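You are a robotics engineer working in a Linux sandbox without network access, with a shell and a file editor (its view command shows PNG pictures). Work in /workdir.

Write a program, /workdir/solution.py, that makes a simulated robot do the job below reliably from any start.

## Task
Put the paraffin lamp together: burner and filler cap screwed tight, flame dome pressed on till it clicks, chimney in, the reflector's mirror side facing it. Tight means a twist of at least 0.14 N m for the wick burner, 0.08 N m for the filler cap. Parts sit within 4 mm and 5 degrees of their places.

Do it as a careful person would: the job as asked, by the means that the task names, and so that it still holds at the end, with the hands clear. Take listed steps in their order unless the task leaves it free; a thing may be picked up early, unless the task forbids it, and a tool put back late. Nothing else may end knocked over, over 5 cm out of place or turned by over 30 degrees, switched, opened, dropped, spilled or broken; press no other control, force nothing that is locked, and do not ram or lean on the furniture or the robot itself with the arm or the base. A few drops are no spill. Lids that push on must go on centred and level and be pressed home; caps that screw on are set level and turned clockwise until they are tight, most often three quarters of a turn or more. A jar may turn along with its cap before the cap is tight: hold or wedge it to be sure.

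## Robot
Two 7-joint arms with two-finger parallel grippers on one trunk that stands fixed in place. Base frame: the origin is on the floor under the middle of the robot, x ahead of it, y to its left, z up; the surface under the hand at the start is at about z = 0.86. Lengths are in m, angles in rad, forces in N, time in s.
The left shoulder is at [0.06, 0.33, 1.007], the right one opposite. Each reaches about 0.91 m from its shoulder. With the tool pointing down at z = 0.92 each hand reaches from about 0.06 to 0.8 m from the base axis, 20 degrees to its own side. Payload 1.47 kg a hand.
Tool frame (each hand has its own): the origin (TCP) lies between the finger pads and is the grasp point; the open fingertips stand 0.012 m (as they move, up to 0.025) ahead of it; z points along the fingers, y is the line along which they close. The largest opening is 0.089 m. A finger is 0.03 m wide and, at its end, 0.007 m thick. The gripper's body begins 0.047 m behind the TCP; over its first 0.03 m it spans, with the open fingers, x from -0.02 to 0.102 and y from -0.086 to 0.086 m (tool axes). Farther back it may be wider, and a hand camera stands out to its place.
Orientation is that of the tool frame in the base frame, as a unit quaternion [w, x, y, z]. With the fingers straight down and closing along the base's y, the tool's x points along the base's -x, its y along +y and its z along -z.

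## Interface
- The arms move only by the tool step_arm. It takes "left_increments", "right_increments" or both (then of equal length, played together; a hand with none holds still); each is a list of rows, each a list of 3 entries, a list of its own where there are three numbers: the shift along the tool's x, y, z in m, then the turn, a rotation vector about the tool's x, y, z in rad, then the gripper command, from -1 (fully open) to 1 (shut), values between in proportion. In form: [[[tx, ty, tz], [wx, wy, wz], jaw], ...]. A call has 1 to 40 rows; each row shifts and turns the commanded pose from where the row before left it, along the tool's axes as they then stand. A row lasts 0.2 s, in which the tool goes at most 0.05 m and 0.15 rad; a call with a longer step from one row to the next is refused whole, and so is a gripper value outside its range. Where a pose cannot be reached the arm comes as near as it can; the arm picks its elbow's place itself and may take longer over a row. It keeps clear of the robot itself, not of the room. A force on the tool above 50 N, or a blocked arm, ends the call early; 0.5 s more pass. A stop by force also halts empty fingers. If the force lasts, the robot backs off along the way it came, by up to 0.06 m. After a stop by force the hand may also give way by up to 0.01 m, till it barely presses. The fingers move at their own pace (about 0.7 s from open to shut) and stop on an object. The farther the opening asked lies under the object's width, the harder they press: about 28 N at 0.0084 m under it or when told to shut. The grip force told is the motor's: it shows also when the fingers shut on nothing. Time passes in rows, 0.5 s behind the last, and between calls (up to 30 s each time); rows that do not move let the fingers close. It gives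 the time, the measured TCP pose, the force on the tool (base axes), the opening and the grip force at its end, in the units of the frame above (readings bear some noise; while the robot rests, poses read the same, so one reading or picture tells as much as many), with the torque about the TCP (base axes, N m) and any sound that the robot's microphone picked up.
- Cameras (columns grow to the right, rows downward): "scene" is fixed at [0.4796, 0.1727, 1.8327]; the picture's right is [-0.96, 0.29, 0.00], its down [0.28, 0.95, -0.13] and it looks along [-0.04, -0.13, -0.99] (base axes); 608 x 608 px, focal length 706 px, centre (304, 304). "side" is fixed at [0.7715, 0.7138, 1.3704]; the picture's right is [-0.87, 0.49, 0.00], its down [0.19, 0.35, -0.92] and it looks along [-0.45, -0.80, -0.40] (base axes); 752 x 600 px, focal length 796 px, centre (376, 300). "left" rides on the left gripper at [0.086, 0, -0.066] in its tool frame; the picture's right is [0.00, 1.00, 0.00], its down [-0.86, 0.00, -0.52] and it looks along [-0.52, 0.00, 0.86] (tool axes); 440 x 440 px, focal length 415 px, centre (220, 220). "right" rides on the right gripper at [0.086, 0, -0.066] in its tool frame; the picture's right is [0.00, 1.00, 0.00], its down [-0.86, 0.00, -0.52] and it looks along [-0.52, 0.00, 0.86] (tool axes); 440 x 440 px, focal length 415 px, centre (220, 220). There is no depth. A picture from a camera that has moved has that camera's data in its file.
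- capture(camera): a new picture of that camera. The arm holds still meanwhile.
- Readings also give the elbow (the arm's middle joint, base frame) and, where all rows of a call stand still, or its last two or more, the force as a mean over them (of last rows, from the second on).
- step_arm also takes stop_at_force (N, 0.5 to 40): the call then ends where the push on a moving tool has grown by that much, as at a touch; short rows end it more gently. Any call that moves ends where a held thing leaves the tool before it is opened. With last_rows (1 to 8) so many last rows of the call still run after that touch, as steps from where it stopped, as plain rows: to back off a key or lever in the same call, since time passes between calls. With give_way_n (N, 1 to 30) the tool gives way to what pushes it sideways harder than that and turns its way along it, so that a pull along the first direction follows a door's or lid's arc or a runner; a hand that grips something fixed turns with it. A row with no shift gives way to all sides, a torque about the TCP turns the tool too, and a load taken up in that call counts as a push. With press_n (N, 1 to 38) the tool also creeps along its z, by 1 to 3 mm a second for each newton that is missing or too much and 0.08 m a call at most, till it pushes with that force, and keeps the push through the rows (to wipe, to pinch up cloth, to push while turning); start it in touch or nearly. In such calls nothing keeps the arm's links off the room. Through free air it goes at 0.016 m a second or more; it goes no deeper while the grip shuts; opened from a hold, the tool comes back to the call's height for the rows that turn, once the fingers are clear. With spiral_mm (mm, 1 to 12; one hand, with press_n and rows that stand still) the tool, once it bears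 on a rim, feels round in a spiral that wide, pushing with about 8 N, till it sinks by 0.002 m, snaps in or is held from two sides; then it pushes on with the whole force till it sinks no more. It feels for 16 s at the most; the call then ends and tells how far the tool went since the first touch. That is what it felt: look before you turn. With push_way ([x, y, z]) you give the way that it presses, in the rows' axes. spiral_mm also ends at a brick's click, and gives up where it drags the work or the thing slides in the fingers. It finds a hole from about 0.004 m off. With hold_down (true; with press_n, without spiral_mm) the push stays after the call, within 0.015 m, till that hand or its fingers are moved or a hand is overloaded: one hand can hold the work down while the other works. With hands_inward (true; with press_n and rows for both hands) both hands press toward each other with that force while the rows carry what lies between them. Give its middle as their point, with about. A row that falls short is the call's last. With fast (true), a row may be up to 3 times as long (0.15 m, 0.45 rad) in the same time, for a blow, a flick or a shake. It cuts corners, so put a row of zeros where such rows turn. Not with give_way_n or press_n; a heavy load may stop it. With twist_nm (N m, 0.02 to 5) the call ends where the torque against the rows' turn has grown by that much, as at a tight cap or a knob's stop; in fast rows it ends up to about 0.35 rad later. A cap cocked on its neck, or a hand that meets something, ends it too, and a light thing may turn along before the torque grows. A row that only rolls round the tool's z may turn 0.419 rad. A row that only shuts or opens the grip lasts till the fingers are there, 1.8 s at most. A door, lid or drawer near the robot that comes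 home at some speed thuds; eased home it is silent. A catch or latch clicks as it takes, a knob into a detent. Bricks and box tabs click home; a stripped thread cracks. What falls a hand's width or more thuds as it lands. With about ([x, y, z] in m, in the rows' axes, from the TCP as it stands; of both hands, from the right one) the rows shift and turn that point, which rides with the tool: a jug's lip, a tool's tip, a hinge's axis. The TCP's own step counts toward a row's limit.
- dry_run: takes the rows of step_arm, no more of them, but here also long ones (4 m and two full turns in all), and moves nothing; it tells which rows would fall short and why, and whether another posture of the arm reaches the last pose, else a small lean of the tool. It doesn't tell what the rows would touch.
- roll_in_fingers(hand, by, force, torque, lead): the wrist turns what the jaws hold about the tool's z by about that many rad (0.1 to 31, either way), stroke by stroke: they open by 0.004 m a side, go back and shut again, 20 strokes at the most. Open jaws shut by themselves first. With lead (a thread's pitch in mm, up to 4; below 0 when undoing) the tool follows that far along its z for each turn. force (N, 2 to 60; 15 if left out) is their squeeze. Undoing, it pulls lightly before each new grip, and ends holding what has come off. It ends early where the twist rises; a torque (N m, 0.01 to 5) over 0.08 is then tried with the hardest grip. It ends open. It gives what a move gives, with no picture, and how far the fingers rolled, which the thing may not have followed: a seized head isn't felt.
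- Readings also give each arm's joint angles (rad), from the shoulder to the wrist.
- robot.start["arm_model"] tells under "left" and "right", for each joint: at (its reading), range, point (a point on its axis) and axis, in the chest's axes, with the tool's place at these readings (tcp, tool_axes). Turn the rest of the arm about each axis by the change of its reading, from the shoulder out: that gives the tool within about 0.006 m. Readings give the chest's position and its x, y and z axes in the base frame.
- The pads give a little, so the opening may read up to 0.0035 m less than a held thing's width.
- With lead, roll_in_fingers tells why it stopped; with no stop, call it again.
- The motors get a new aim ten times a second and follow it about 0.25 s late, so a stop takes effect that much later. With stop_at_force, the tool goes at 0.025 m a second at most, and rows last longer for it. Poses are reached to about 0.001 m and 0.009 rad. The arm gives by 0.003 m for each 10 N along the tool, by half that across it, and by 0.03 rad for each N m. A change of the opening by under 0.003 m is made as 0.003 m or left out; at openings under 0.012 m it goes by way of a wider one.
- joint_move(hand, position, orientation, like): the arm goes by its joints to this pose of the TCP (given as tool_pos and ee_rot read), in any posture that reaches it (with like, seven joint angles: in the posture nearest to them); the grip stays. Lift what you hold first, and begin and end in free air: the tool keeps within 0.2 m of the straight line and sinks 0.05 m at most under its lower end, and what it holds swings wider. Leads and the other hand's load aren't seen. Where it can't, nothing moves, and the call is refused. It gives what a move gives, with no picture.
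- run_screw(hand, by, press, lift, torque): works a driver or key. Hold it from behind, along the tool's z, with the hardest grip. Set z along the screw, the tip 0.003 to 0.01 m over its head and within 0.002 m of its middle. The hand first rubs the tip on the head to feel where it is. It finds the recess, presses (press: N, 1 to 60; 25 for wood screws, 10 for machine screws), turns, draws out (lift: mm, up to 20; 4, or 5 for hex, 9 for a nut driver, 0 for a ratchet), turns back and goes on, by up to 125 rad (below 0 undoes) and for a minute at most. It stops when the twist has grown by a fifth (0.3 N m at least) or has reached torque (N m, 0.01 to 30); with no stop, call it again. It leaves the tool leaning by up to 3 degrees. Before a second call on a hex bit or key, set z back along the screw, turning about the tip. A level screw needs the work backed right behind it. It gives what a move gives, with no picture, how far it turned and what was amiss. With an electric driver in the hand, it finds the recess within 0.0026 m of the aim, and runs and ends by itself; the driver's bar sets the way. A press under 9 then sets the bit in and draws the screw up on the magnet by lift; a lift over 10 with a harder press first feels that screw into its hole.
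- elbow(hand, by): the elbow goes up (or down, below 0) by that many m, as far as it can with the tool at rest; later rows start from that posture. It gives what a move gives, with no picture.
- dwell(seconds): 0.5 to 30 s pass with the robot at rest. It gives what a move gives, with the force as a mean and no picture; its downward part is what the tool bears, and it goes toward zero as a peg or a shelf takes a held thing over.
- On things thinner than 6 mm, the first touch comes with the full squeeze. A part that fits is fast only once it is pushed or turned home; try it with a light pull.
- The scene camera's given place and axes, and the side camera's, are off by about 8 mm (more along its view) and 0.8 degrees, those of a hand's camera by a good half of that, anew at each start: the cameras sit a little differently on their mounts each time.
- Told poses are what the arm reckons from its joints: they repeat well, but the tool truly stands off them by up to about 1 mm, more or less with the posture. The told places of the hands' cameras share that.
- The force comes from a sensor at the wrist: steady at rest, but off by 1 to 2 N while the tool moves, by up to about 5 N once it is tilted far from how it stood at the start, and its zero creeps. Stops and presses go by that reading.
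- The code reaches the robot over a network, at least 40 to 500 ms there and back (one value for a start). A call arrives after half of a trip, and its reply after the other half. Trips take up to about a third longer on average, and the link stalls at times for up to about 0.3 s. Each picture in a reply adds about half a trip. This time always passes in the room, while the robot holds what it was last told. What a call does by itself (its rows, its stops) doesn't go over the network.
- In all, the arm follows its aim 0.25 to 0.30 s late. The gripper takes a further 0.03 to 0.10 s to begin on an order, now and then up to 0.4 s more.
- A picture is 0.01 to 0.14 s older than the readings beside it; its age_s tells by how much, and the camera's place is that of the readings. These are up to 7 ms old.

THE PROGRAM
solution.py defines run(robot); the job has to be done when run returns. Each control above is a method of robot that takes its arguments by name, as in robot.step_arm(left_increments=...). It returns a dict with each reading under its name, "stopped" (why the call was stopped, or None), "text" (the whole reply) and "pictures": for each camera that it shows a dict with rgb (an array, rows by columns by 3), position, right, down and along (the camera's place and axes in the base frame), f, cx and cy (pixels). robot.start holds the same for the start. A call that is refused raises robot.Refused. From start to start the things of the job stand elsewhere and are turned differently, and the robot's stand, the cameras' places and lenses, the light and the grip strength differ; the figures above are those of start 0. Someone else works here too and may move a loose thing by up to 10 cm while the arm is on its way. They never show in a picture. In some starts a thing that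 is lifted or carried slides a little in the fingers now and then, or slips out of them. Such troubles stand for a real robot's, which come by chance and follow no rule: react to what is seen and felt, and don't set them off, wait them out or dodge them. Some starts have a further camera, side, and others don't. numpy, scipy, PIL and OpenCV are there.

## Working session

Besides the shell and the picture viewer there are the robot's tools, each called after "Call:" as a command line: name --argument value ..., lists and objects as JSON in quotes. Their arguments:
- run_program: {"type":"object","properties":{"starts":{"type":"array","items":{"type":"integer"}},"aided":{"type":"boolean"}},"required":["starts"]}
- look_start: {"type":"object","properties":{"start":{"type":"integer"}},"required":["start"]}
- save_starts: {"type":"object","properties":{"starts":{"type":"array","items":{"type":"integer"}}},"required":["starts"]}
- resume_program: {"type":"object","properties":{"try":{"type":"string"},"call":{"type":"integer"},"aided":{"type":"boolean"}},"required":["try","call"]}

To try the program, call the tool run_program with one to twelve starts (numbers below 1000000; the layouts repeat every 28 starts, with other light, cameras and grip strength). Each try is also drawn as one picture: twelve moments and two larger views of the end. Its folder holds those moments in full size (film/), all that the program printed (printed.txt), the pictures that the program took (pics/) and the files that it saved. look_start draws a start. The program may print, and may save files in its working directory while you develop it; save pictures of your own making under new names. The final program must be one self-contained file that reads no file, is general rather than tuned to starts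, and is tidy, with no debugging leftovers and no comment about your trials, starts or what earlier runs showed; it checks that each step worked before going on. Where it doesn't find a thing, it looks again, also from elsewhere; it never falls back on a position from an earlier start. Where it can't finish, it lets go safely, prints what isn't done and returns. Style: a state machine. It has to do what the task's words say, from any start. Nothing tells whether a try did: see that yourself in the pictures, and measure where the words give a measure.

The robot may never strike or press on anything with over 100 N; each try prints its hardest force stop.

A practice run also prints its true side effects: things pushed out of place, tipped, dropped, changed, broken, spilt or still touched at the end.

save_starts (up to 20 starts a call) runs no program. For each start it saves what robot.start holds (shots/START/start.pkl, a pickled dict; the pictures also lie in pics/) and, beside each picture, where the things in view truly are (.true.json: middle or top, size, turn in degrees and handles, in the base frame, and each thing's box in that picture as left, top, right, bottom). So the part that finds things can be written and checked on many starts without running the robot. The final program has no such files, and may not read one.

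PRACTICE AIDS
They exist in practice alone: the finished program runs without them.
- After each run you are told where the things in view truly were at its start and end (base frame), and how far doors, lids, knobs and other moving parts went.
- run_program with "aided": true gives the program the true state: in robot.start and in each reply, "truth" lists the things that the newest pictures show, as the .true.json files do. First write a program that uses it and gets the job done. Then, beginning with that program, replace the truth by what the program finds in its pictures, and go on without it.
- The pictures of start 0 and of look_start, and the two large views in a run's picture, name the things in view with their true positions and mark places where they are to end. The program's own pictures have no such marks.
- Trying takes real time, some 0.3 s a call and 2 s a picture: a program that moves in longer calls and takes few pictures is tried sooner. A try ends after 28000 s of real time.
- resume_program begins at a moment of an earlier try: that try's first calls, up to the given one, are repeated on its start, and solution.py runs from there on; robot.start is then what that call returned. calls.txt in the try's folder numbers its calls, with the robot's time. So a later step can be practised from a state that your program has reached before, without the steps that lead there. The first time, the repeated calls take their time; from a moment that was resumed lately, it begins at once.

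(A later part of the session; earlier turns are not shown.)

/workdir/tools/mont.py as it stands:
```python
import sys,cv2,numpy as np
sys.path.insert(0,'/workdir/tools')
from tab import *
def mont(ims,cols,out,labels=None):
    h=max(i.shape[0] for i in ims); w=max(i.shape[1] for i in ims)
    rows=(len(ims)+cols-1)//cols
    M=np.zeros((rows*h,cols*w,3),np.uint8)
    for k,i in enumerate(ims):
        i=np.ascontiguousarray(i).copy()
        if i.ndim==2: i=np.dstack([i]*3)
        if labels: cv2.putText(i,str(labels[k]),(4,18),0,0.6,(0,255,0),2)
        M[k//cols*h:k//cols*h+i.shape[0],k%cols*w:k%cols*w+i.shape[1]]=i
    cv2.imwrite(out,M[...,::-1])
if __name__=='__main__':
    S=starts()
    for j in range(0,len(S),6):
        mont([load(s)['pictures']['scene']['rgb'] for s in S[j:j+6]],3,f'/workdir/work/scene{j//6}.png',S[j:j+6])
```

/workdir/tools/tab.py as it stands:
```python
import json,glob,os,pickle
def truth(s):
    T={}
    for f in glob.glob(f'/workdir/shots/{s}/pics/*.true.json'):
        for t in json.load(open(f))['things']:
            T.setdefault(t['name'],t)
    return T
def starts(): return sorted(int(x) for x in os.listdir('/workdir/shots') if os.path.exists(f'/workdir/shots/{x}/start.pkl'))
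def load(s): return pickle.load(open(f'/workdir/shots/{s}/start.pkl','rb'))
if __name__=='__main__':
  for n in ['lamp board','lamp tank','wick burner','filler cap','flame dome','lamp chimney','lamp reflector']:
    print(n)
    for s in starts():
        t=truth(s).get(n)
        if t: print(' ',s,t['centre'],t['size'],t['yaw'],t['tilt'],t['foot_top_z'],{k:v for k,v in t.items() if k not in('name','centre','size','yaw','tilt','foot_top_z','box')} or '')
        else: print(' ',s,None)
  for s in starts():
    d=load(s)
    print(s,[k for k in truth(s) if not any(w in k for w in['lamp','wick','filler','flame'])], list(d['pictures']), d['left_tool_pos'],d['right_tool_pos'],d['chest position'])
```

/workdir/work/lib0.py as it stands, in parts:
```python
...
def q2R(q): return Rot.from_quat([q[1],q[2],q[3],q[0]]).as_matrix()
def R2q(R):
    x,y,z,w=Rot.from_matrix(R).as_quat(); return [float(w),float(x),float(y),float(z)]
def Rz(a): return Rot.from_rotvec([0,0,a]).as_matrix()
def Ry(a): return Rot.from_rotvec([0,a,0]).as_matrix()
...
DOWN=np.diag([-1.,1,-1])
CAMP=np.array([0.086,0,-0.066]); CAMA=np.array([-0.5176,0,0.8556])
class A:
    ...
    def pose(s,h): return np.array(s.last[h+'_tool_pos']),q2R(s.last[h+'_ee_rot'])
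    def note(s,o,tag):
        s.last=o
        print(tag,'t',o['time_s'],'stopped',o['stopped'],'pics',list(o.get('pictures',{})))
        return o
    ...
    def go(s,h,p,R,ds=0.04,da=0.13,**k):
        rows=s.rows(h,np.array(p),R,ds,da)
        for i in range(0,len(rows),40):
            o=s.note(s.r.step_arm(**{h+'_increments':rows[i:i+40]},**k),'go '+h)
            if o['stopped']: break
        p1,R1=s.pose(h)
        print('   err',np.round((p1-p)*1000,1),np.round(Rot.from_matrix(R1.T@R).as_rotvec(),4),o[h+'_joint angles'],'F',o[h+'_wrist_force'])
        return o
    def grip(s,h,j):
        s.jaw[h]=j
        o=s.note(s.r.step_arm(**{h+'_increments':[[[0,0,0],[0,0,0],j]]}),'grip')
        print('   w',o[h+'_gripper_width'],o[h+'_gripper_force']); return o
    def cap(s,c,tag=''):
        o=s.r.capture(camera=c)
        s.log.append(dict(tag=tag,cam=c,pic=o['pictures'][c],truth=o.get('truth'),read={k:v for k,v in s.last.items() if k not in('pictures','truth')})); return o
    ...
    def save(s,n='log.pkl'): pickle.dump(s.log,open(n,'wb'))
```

```bash
cd /workdir; cat > tools/showlog.py <<'E'
import sys,pickle,cv2,numpy as np
sys.path.insert(0,'/workdir/tools')
from mont import mont
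L=pickle.load(open(sys.argv[1]+'/log.pkl','rb'))
idx=eval(sys.argv[2]) if len(sys.argv)>2 else range(len(L))
cols=int(sys.argv[3]) if len(sys.argv)>3 else 4
sc=float(sys.argv[4]) if len(sys.argv)>4 else 1
idx=[i for i in idx if i<len(L)]
mont([cv2.resize(L[i]['pic']['rgb'],None,fx=sc,fy=sc,interpolation=cv2.INTER_CUBIC if sc>1 else cv2.INTER_AREA) for i in idx],cols,'/workdir/work/m.png',[f"{i} {L[i]['tag']}" for i in idx])
E
python3 tools/showlog.py runs/004_start6 "range(16)"
```

```text
(no output)
```

View /workdir/work/m.png

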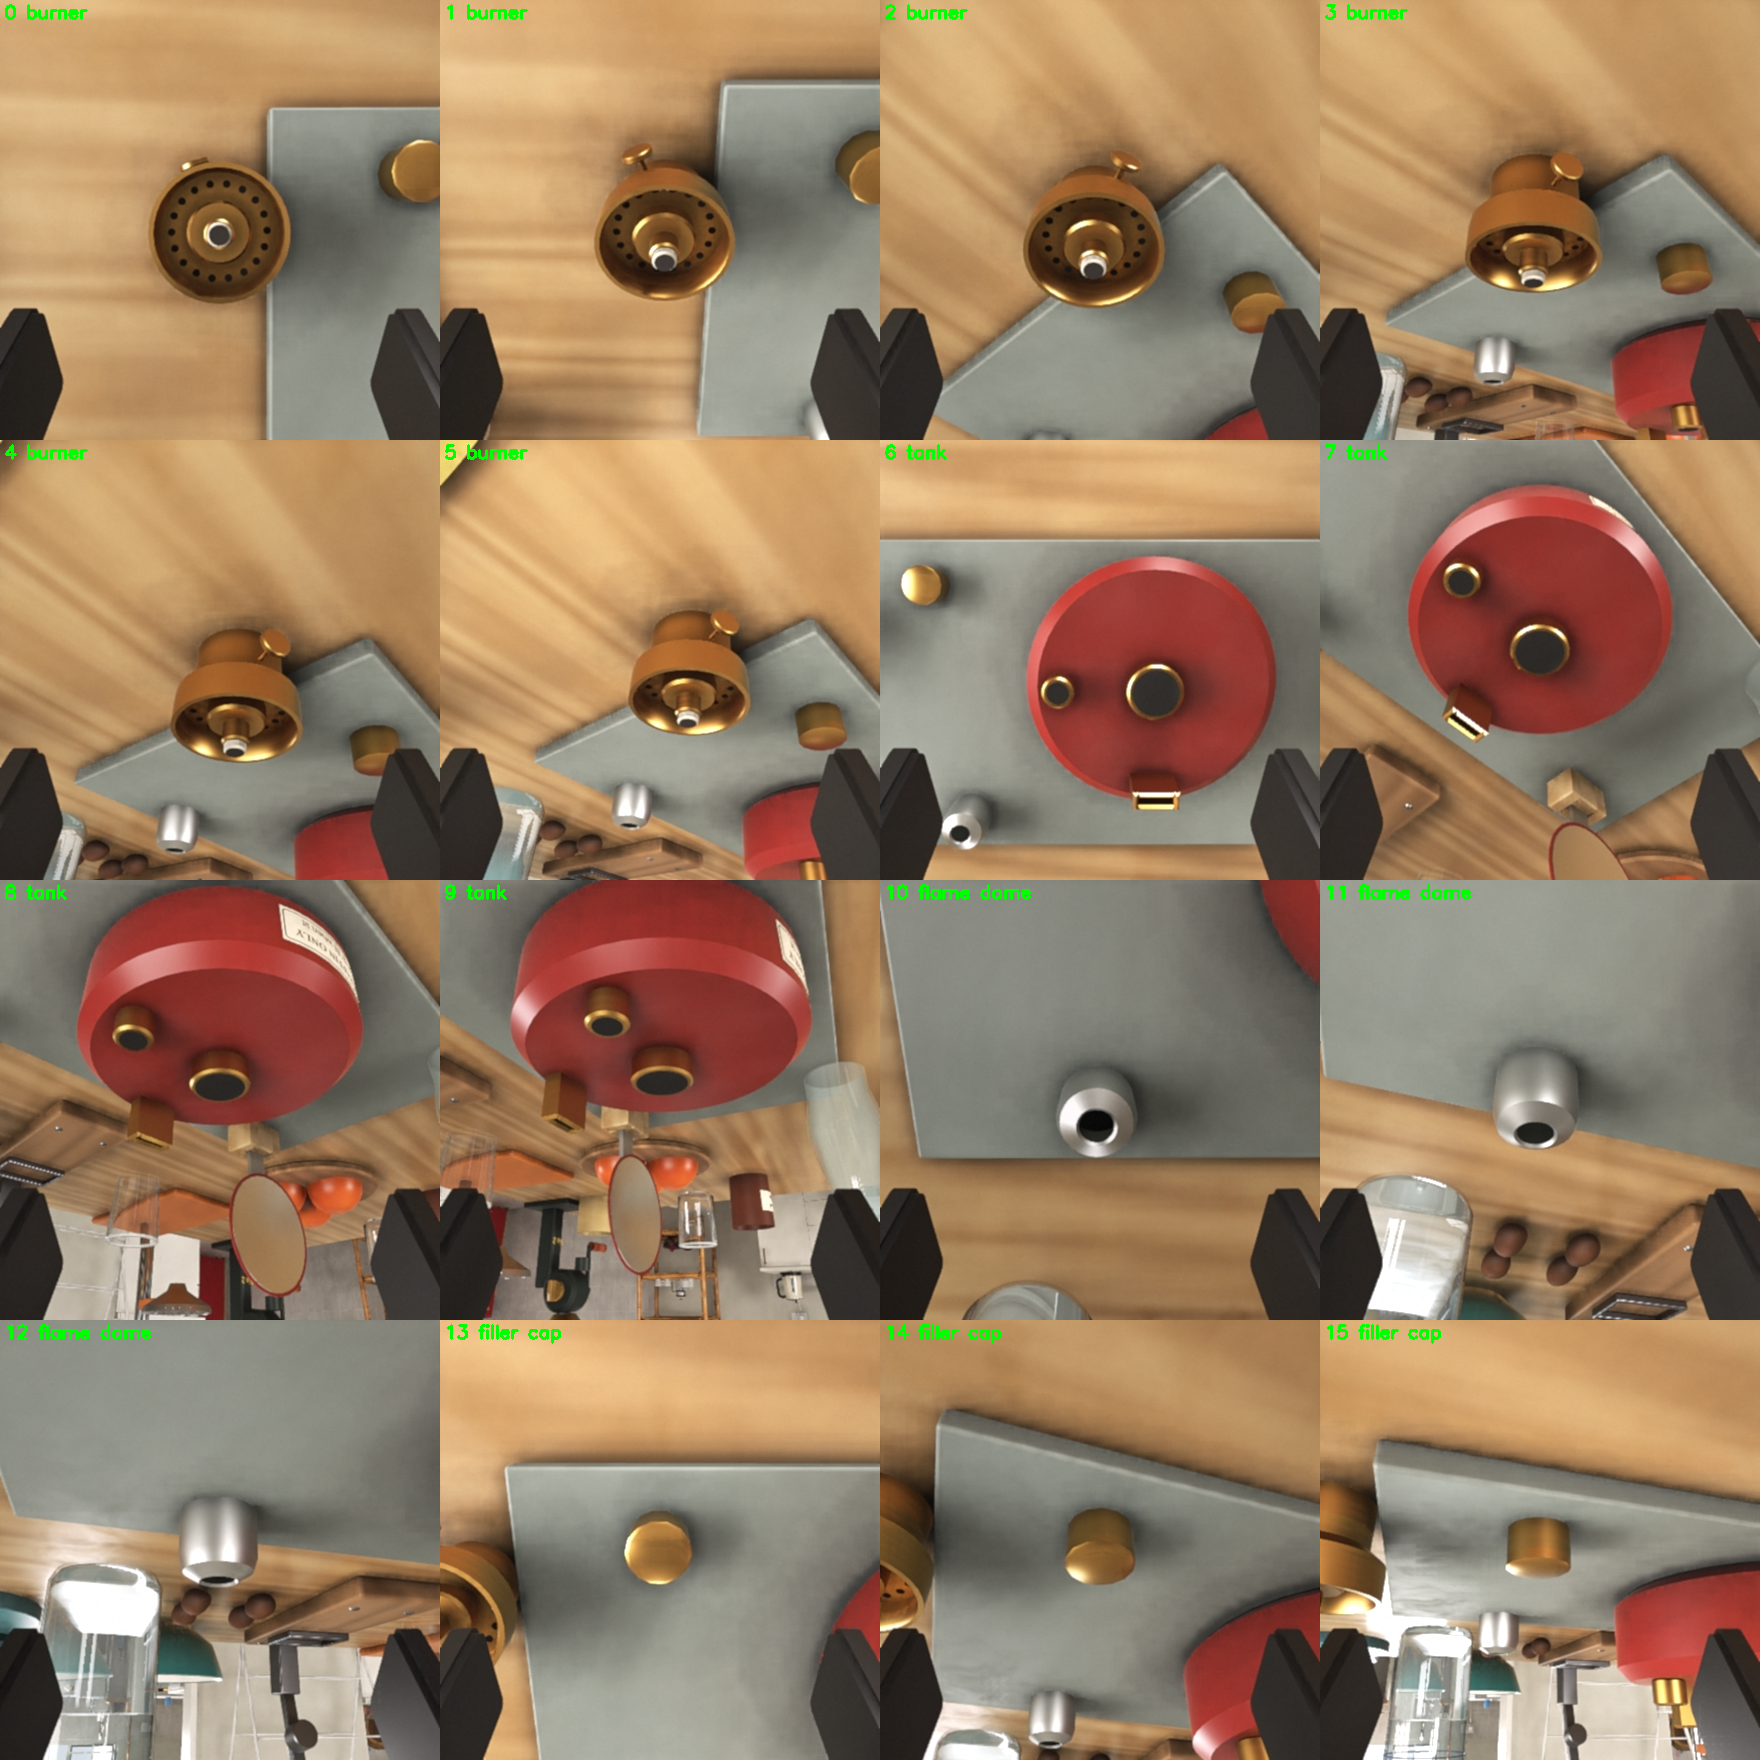

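```bash
cd /workdir; cat > work/kin0.py <<'E'
class Kin:
    def __init__(s,model,chest):
        s.q0=np.array(model['at']); s.lo,s.hi=np.array(model['range']).T
        s.p=np.array(model['point'])+chest; s.a=np.array(model['axis']); s.a/=np.linalg.norm(s.a,axis=1)[:,None]
        s.tcp=np.array(model['tcp'])+chest
        u,_,v=np.linalg.svd(np.array(model['tool_axes']).T); s.R0=u@v
        s.K=np.array([[[0,-z,y],[z,0,-x],[-y,x,0]] for x,y,z in s.a]); s.K2=s.K@s.K
    def fk(s,q):
        q=np.atleast_2d(q); d=q-s.q0; n=len(q)
        R=np.broadcast_to(np.eye(3),(n,3,3)); t=np.zeros((n,3)); P=np.empty((n,7,3)); A=np.empty((n,7,3))
        for i in range(7):
            P[:,i]=R@s.p[i]+t; A[:,i]=R@s.a[i]
            R=R@(np.eye(3)+np.sin(d[:,i,None,None])*s.K[i]+(1-np.cos(d[:,i,None,None]))*s.K2[i])
            t=P[:,i]-R@s.p[i]
        return R@s.tcp+t,R@s.R0,P,A
    def ik(s,p,R,q,it=60,m=0.12):
        q=np.array(np.atleast_2d(q),float)
        for _ in range(it):
            pp,RR,P,A=s.fk(q)
            e=np.hstack([p-pp,0.3*Rot.from_matrix(R@RR.transpose(0,2,1)).as_rotvec()])
            J=np.concatenate([np.cross(A,pp[:,None]-P),0.3*A],2).transpose(0,2,1)
            dq=(J.transpose(0,2,1)@np.linalg.solve(J@J.transpose(0,2,1)+2e-4*np.eye(6),e[...,None]))[...,0]
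            dq*=np.minimum(1,0.5/(np.abs(dq).max(1)+1e-9))[:,None]
            q=np.clip(q+dq,s.lo+m,s.hi-m)
        return q,np.linalg.norm(e,axis=1)
class B(A):
    def __init__(s,robot):
        super().__init__(robot)
        s.kin={h:Kin(robot.start['arm_model'][h],np.array(robot.start['chest position'])) for h in('left','right')}
    def q(s,h): return np.array(s.last[h+'_joint angles'])
    def solve(s,h,p,R):
        k=s.kin[h]; rng=np.random.default_rng(0)
        seeds=np.vstack([s.q(h),s.q(h)+rng.normal(0,0.8,(40,7)),rng.uniform(k.lo,k.hi,(80,7))])
        q,e=k.ik(np.array(p),R,seeds); q=q[e<1e-3]
        if not len(q): return None
        P=k.fk(q)[2]
        c=np.linalg.norm(q-s.q(h),axis=1)*0.1-3*P[:,3,2]+2*(np.abs(q)>2.75).any(1)
        return q[c.argmin()]
    def jm(s,h,p,R):
        q=s.solve(h,p,R)
        if q is None: print('NO IK',p); return None
        try: o=s.note(s.r.joint_move(hand=h,position=list(map(float,p)),orientation=R2q(R),like=q.tolist()),'jm')
        except s.r.Refused as e: print('REFUSED',e); return None
        p1,R1=s.pose(h)
        print('   err',np.round((p1-p)*1000,1),np.round(Rot.from_matrix(R1.T@R).as_rotvec(),4),'dq',np.round(s.q(h)-q,3),'q',s.q(h))
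        return o
    def jlook(s,h,t,d,R,tag=''):
        p=np.array(t)-R@CAMA*d-R@CAMP
        if s.jm(h,p,R): return s.cap(h,tag)
def toolR(z,x):
    z=np.array(z,float); z/=np.linalg.norm(z); x=np.array(x,float); x-=z*(x@z); x/=np.linalg.norm(x)
    return np.column_stack([x,np.cross(z,x),z])
def camR(along,up=(0,0,1)):
    "tool orientation whose camera looks along the given way with tool +x towards up"
    return toolR(along,up)@Ry(0.544)
E
cat work/lib0.py work/kin0.py > work/t.py; cat >> work/t.py <<'E'
import sys; sys.path.insert(0,'tools')
from tab import *
d=load(6); k=Kin(d['arm_model']['right'],np.array(d['chest position']))
for l in pickle.load(open('runs/004_start6/log.pkl','rb')):
    r=l['read']; p,R,P,Ax=k.fk(r['right_joint angles'])
    Rt=q2R(r['right_ee_rot']); pic=l['pic']
    print(np.round((p[0]-r['right_tool_pos'])*1000,1),np.round(Rot.from_matrix(R[0].T@Rt).as_rotvec(),4),np.round((P[0,3]-r['right_elbow'])*1000,1), l['cam'],np.round(Rt.T@(pic['position']-r['right_tool_pos']),4),np.round(Rt.T@pic['along'],4))
print(k.fk(np.zeros(7)))
print([ (s,load(s)['pictures']['left']['f'],load(s)['pictures']['right']['f'],load(s)['pictures']['left']['rgb'].shape) for s in starts()][:8])
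E
python3 work/t.py
cat work/lib0.py work/kin0.py > solution.py; cat >> solution.py <<'E'
def run(robot):
    a=B(robot)
    P=np.array([0.42,-0.1,1.2])
    for yaw in (0,1.57,3.14):
        a.jm('right',P,Rz(yaw)@DOWN)
        if yaw==0:
            a.jlook('left',P+[0,0,0.09],0.36,camR([0,-1,0]),'prof')
        a.cap('left','open')
        if yaw<2:
          for j in (0,0.4,1):
            o=a.grip('right',j); a.cap('left',str(o['right_gripper_width'])); a.cap('right',str(o['right_gripper_width']))
          a.grip('right',-1)
    a.cap('scene'); a.cap('side')
    o=robot.dry_run(right_increments=[[[0,0,0.1],[0,0,0],-1],[[-0.6,0,0.],[0,0,0],-1]]); print(o)
    a.save()
E
```

```text
[0.2 0.1 0.6] [-0.0015  0.0018  0.0005] [-0.1  0.3  0.4] right [ 0.0862  0.0007 -0.0659] [-0.5173 -0.0015  0.8558]
[-0.4  0.2 -0. ] [-0.0003 -0.0001 -0.0003] [-0.6 -0.3  0.4] right [ 0.0861  0.0009 -0.066 ] [-0.5171 -0.0016  0.8559]
[ 0.2 -0.1  0.4] [-0.0003 -0.0001 -0.0004] [-0.7  0.2  0.3] right [ 0.0857  0.0008 -0.0662] [-5.164e-01  1.000e-04  8.564e-01]
[-0.2  0.6  0.1] [ 0.0021  0.0005 -0.0005] [ 0.5 -0.1 -0.1] right [ 0.0857  0.0005 -0.0661] [-5.162e-01 -8.000e-04  8.565e-01]
[ 0.  -1.4  0.1] [-0.0011 -0.0007 -0.0025] [-0.9 -0.6 -0.3] right [ 0.0867 -0.0013 -0.0707] [-0.5369 -0.0114  0.8436]
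[ 0.2 -0.7  0.2] [-0.0009  0.     -0.001 ] [0.3 0.1 0.6] right [ 0.0859  0.0006 -0.066 ] [-5.176e-01 -5.000e-04  8.556e-01]
[ 0.2 -0.4 -0.6] [ 0.0004  0.0005 -0.0007] [-0.1 -0.3 -0.5] right [ 0.0862  0.0008 -0.0656] [-5.178e-01 -8.000e-04  8.555e-01]
[-0.3  0.4 -0.4] [ 0.     -0.0012 -0.0008] [ 0.3 -0.4 -0.4] right [ 0.0858  0.0004 -0.066 ] [-5.147e-01 -5.000e-04  8.574e-01]
[-0.8  0.7 -0. ] [0.0009 0.0001 0.0015] [-0.3  0.1  0.2] right [ 0.086   0.0006 -0.0661] [-5.163e-01 -7.000e-04  8.564e-01]
[ 0.5 -0.5 -0.2] [ 0.0006  0.0019 -0.0016] [-0.5  0.   0.2] right [ 0.0868  0.0003 -0.0653] [-5.203e-01  8.000e-04  8.540e-01]
[ 0.  -0.7  0.5] [-0.0002 -0.     -0.0029] [ 0.3 -0.1  0.2] right [ 0.0866  0.0033 -0.0657] [-5.185e-01 -2.000e-04  8.551e-01]
[-0.7  0.8  0.3] [0.     0.0006 0.0023] [ 0.4 -0.3 -0.5] right [ 0.0861  0.0008 -0.066 ] [-5.164e-01 -6.000e-04  8.564e-01]
[-0.2  0.3  0.4] [ 0.0006 -0.0006  0.0008] [-0.4  0.3 -0.8] right [ 0.0859  0.0006 -0.0663] [-5.153e-01  2.000e-04  8.570e-01]
[0.  0.4 0.2] [0.001  0.0007 0.0011] [-0.1 -0.1 -0.3] right [ 0.0856  0.0005 -0.0661] [-5.155e-01  3.000e-04  8.569e-01]
[-0.5 -0.4 -0.3] [-0.0001 -0.0008  0.001 ] [-0.3  0.5 -0. ] right [ 0.0862  0.0009 -0.0663] [-5.154e-01  3.000e-04  8.570e-01]
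[-0.2  1.   0.5] [0.0017 0.0006 0.0006] [ 0.  -0.  -0.5] right [ 0.0859  0.001  -0.0661] [-5.152e-01 -8.000e-04  8.571e-01]
[ 0.3 -0.   0. ] [ 0.0005 -0.0001 -0.001 ] [-0.5  0.3  0.3] scene [-0.0216  0.351  -0.7425] [-0.0762 -0.1943  0.978 ]
[ 0.3 -0.   0. ] [ 0.0005 -0.0001 -0.001 ] [-0.5  0.3  0.3] side [-0.0076 -0.5934 -0.1045] [-0.0665  0.973   0.2211]
(array([[-0.04112451, -0.33007114,  1.88914033]]), array([[[-9.99999981e-01,  1.93615171e-04, -3.21516791e-05],
        [-1.93617334e-04, -9.99999979e-01,  6.72989640e-05],
        [-3.21386483e-05,  6.73051878e-05,  9.99999997e-01]]]), array([[[ 0.0599    , -0.33      ,  1.0069    ],
        [ 0.0599    , -0.33      ,  1.0069    ],
        [ 0.05991112, -0.33003164,  1.29994322],
        [ 0.11236954, -0.32999041,  1.29989421],
        [ 0.03488307, -0.32998681,  1.64241155],
        [ 0.03488307, -0.32998681,  1.64241155],
        [-0.04111997, -0.33004178,  1.7393399 ]]]), array([[[ 0.00000000e+00,  0.00000000e+00,  1.00000000e+00],
        [-1.01603890e-04,  9.99999995e-01,  0.00000000e+00],
        [ 6.81283921e-05,  2.87765646e-05,  9.99999997e-01],
        [-7.16208144e-05,  9.99999997e-01,  6.91834425e-06],
        [ 2.94285546e-05,  3.10343739e-05,  9.99999999e-01],
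        [-1.29538280e-04,  9.99999987e-01, -9.86627609e-05],
        [-3.34319817e-05,  6.88987072e-05,  9.99999997e-01]]]))
[(0, 415.3, 415.3, (440, 440, 3)), (1, 415.3, 415.3, (440, 440, 3)), (2, 415.3, 415.3, (440, 440, 3)), (4, 415.3, 415.3, (440, 440, 3)), (5, 415.3, 415.3, (440, 440, 3)), (6, 415.3, 415.3, (440, 440, 3)), (7, 415.3, 415.3, (440, 440, 3)), (8, 415.3, 415.3, (440, 440, 3))]
```

Call:
run_program --starts '[2]' --aided true

```text
start 2: the program ran to its end; ended at 23 s after 30 calls; force stops 0; side effects: none; picture: runs/005_start2/film.png
truly, at the start (base frame, m): lamp chimney middle [0.361, 0.178, 0.886], turned 86.0 degrees; lamp reflector middle [0.695, 0.18, 0.95], turned -90.0 degrees; filler cap middle [0.638, 0.213, 0.881], turned -11.0 degrees; wick burner middle [0.538, -0.214, 0.892], turned -9.0 degrees; flame dome middle [0.695, -0.211, 0.881], turned -137.0 degrees; lamp tank middle [0.597, 0.025, 0.913], turned -90.0 degrees; middle table drawer middle [0.45, -0.05, 0.753], slid to 0.0 (shut 0.0, open 0.312); lamp board middle [0.622, 0.025, 0.88], turned -90.0 degrees
truly, at the end (base frame, m): lamp chimney middle [0.361, 0.178, 0.886], turned 86.0 degrees; lamp reflector middle [0.695, 0.18, 0.95], turned -90.0 degrees; filler cap middle [0.638, 0.213, 0.881], turned -11.0 degrees; wick burner middle [0.538, -0.214, 0.892], turned -9.0 degrees; flame dome middle [0.695, -0.211, 0.881], turned -137.0 degrees; lamp tank middle [0.597, 0.025, 0.913], turned -90.0 degrees; lamp board middle [0.622, 0.025, 0.88], turned -90.0 degrees
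truly, parts that move: middle table drawer slides from 0 (shut) to 312 (open) mm: 0 at the start, 0 to 0 on the way, 0 at the end
jm t 1.3 stopped None pics []
   err [ 0.9 -0.3  0.3] [-0.002  0.    -0.002] dq [-0.023  0.003  0.02  -0.002  0.003  0.002 -0.001] q [ 1.07  -0.08  -0.464  1.442 -0.037  1.773 -2.541]
REFUSED it found no way there; nothing moved
grip t 3.1 stopped None pics []
   w 0.044 0.1
grip t 4.5 stopped None pics []
   w 0.0267 0.0
grip t 6.1 stopped None pics []
   w 0.0 22.1
grip t 7.8 stopped None pics []
   w 0.0888 0.0
jm t 13.9 stopped None pics []
   err [-0.3 -0.4  0.2] [0.0014 0.0014 0.0036] dq [ 0.157 -0.004 -0.147  0.003 -0.009 -0.     0.007] q [ 0.764 -0.077 -0.183  1.447 -0.012  1.77   2.149]
grip t 15.3 stopped None pics []
   w 0.0444 0.0
grip t 16.7 stopped None pics []
   w 0.0265 0.1
grip t 18.1 stopped None pics []
   w 0.0 20.4
grip t 19.9 stopped None pics []
   w 0.0888 0.1
jm t 22.5 stopped None pics []
   err [-0.2  0.  -0.5] [0.002  0.004  0.0036] dq [-0.04   0.005  0.037 -0.004  0.005  0.006 -0.006] q [ 0.777 -0.07  -0.194  1.44  -0.012  1.777  0.579]
{'stopped': None, 'text': "right hand would fall short: row 2 (row 2: the arm would meet the robot's body; short by 0.111 m and 0.0 rad; another posture of the arm reaches the last pose)", 'right hand would fall short': "row 2 (row 2: the arm would meet the robot's body; short by 0.111 m and 0.0 rad; another posture of the arm reaches the last pose)", 'truth': [{'name': 'lamp chimney', 'centre': [0.361, 0.178, 0.886], 'size': [0.059, 0.059, 0.165], 'yaw': 86.0, 'tilt': 96, 'foot_top_z': [0.836, 0.936]}, {'name': 'lamp reflector', 'centre': [0.695, 0.18, 0.95], 'size': [0.104, 0.014, 0.157], 'yaw': -90.0, 'tilt': 2, 'foot_top_z': [0.872, 1.029]}, {'name': 'filler cap', 'centre': [0.638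, 0.213, 0.881], 'size': [0.027, 0.027, 0.018], 'yaw': -11.0, 'tilt': 0, 'foot_top_z': [0.872, 0.89]}, {'name': 'wick burner', 'centre': [0.538, -0.214, 0.892], 'size': [0.058, 0.063, 0.053], 'yaw': -9.0, 'tilt': 30, 'foot_top_z': [0.85, 0.933]}, {'name': 'flame dome', 'centre': [0.695, -0.211, 0.881], 'size': [0.033, 0.033, 0.03], 'yaw': -137.0, 'tilt': 27, 'foot_top_z': [0.857, 0.904]}, {'name': 'lamp tank', 'centre': [0.597, 0.025, 0.913], 'size': [0.16, 0.16, 0.082], 'yaw': -90.0, 'tilt': 0, 'foot_top_z': [0.872, 0.954]}, {'name': 'lamp board', 'centre': [0.622, 0.025, 0.88], 'size': [0.44, 0.24, 0.04], 'yaw': -90.0, 'tilt': 0, 'foot_top_z': [0.86, 0.9]}], 'pictures': {}}
```

```bash
cd /workdir; cat work/lib0.py work/kin0.py > work/t.py; cat >> work/t.py <<'E'
import sys; sys.path.insert(0,'tools')
from tab import *
for h in('left','right'):
  X=[]
  for s in starts():
    d=load(s); Rt=np.array(d['arm_model'][h]['tool_axes']).T; pic=d['pictures'][h]
    X.append(np.r_[Rt.T@(pic['position']-d[h+'_tool_pos']),Rt.T@pic['along'],Rt.T@pic['right']])
  print(np.mean(X,0).round(4),np.std(X,0).round(4))
E
python3 work/t.py
cat work/lib0.py work/kin0.py > solution.py; cat >> solution.py <<'E'
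def run(robot):
    a=B(robot)
    P=np.array([0.42,-0.15,1.15])
    a.jm('right',P,DOWN)
    for p in ([0.36,0.3,1.2],):
        a.jm('left',p,DOWN)
    a.go('left',[0.42,0.2,1.15],camR([0,-1,0]))
    robot.dwell(seconds=0.5)
    for yaw in (0,1.57,3.14):
        a.go('right',P,Rz(yaw)@DOWN)
        a.last=robot.dwell(seconds=0.5)
        a.cap('left','open')
        if yaw<2:
          for j in (0,0.4,1):
            o=a.grip('right',j); a.cap('left',str(o['right_gripper_width'])); a.cap('right',str(o['right_gripper_width']))
          a.grip('right',-1)
    a.cap('scene'); a.cap('side')
    a.save()
E
```

```text
[ 8.780e-02  1.600e-03 -6.470e-02 -5.172e-01 -4.000e-04  8.559e-01
 -3.000e-04  1.000e+00  2.000e-04] [0.0001 0.0001 0.0002 0.0009 0.0007 0.0005 0.0009 0.     0.0007]
[ 8.610e-02  8.000e-04 -6.600e-02 -5.172e-01 -3.000e-04  8.559e-01
 -3.000e-04  1.000e+00  2.000e-04] [0.0005 0.0002 0.0003 0.0009 0.0007 0.0005 0.0008 0.     0.0007]
```

Call:
run_program --starts '[2]' --aided true

```text
start 2: the program ran to its end; ended at 29 s after 35 calls; force stops 0; side effects: none; picture: runs/006_start2/film.png
truly, at the start (base frame, m): lamp chimney middle [0.361, 0.178, 0.886], turned 86.0 degrees; lamp reflector middle [0.695, 0.18, 0.95], turned -90.0 degrees; filler cap middle [0.638, 0.213, 0.881], turned -11.0 degrees; wick burner middle [0.538, -0.214, 0.892], turned -9.0 degrees; flame dome middle [0.695, -0.211, 0.881], turned -137.0 degrees; lamp tank middle [0.597, 0.025, 0.913], turned -90.0 degrees; middle table drawer middle [0.45, -0.05, 0.753], slid to 0.0 (shut 0.0, open 0.312); lamp board middle [0.622, 0.025, 0.88], turned -90.0 degrees
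truly, at the end (base frame, m): lamp chimney middle [0.361, 0.178, 0.886], turned 86.0 degrees; lamp reflector middle [0.695, 0.18, 0.95], turned -90.0 degrees; filler cap middle [0.638, 0.213, 0.881], turned -11.0 degrees; wick burner middle [0.538, -0.214, 0.892], turned -9.0 degrees; flame dome middle [0.695, -0.211, 0.881], turned -137.0 degrees; lamp tank middle [0.597, 0.025, 0.913], turned -90.0 degrees; lamp board middle [0.622, 0.025, 0.88], turned -90.0 degrees; middle table drawer middle [0.45, -0.05, 0.753], slid to 0.0 (shut 0.0, open 0.312); wiping cloth middle [0.593, -0.433, 0.863], its own corners [[0.515, -0.349, 0.866], [0.51, -0.506, 0.863], [0.667, -0.514, 0.865], [0.672, -0.356, 0.863]], 100% lying open
truly, parts that move: middle table drawer slides from 0 (shut) to 312 (open) mm: 0 at the start, 0 to 0 on the way, 0 at the end
jm t 1.1 stopped None pics []
   err [ 0.7 -0.4  0.1] [ 0.002 -0.004 -0.002] dq [ 0.047 -0.006 -0.038 -0.003 -0.008  0.003  0.009] q [ 1.159 -0.267 -0.572  1.74  -0.14   1.628 -2.546]
jm t 2.3 stopped None pics []
   err [-0.2  0.1 -0.4] [-0.004  0.    -0.002] dq [ 0.008 -0.006 -0.005  0.003 -0.001 -0.001  0.003] q [ 0.848 -0.571 -0.442  1.808 -0.239  1.85  -2.742]
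go left t 6.7 stopped None pics []
   err [ 0.2  0.  -0.5] [0.0021 0.0024 0.0037] [0.728, 0.063, -1.08, 2.475, 1.689, 2.248, -2.37] F [0.4, -0.4, 0.9]
go right t 8.7 stopped None pics []
   err [-0.1  0.1  0.3] [0.002 0.    0.   ] [1.159, -0.271, -0.571, 1.744, -0.141, 1.627, -2.545] F [0.6, 0.0, 0.1]
grip t 11.2 stopped None pics []
   w 0.044 0.1
grip t 12.6 stopped None pics []
   w 0.0272 0.1
grip t 13.9 stopped None pics []
   w 0.0 22.2
grip t 15.7 stopped None pics []
   w 0.0888 0.2
go right t 19.1 stopped None pics []
   err [-0.3  0.2 -1.2] [-0.     -0.0057 -0.0657] [2.965, -1.484, -0.436, 1.574, -1.36, 2.702, -3.06] F [0.0, 0.1, 0.5]
grip t 21.6 stopped None pics []
   w 0.0444 0.1
grip t 23.0 stopped None pics []
   w 0.0265 0.0
grip t 24.6 stopped None pics []
   w 0.0 20.3
grip t 26.4 stopped None pics []
   w 0.0888 0.0
go right t 27.2 stopped None pics []
   err [ 0.6 -0.3 -0.6] [ 0.0045 -0.0045 -1.6357] [2.964, -1.48, -0.438, 1.571, -1.361, 2.7, -3.063] F [0.2, 0.0, 0.3]
```

```bash
cd /workdir; python3 tools/showlog.py runs/006_start2 "[0,1,3,5,7,8,10,12,2,4,6]" 4
```

```text
(no output)
```

View /workdir/work/m.png

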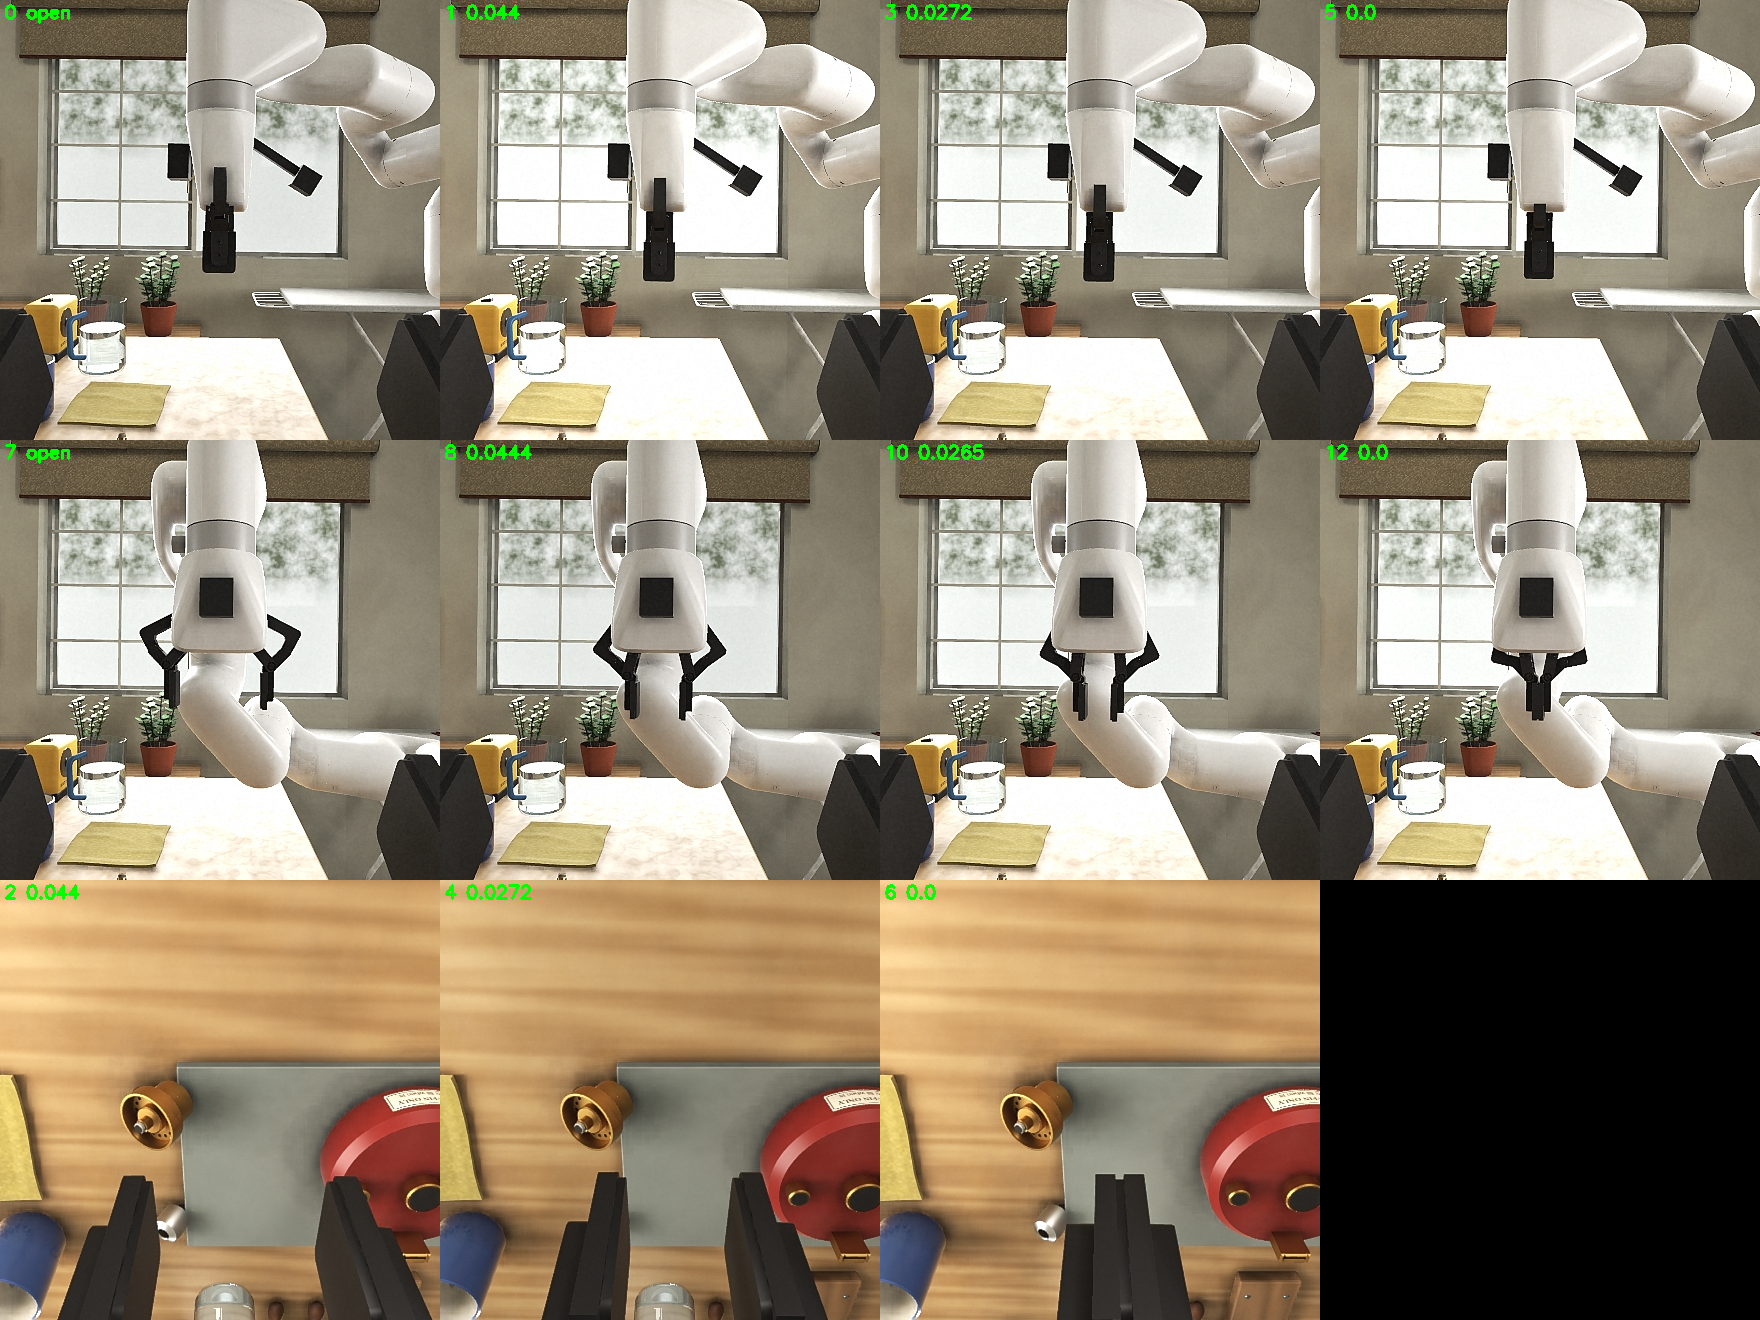

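```bash
cd /workdir; cat work/lib0.py work/kin0.py > work/t.py; cat >> work/t.py <<'E'
import sys,cv2; sys.path.insert(0,'tools')
from mont import mont
L=pickle.load(open('runs/006_start2/log.pkl','rb'))
def proj(pic,P):
    d=P-pic['position']; z=d@pic['along']; return np.stack([pic['cx']+pic['f']*(d@pic['right'])/z,pic['cy']+pic['f']*(d@pic['down'])/z],-1)
ims=[]
for i,ax in((3,0),(7,1),(10,1)):
    l=L[i]; p=np.array(l['read']['right_tool_pos']); R=q2R(l['read']['right_ee_rot'])
    u,z=np.meshgrid(np.arange(-0.11,0.12,0.0004),np.arange(-0.26,0.04,0.0004))
    P=p+u[...,None]*R[:,ax]+z[...,None]*R[:,2]
    uv=proj(l['pic'],P).astype(np.float32)-0.5
    im=cv2.remap(l['pic']['rgb'],uv[...,0],uv[...,1],cv2.INTER_CUBIC)
    im=(255*(im/255.)**0.6).astype(np.uint8)
    for a in range(-10,12,2):
        x=int(round((a/100+0.11)/0.0004)); cv2.line(im,(x,0),(x,2000),(255,0,0) if a==0 else (0,120,255),1); cv2.putText(im,str(a),(x+2,740),0,0.4,(255,0,0),1)
    for a in range(-26,4,2):
        y=int(round((a/100+0.26)/0.0004)); cv2.line(im,(0,y),(2000,y),(255,0,0) if a==0 else (0,120,255),1); cv2.putText(im,str(a),(2,y-2),0,0.4,(255,0,0),1)
    ims.append(im)
mont(ims,3,'work/m.png')
E
python3 work/t.py
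```

```text
(no output)
```

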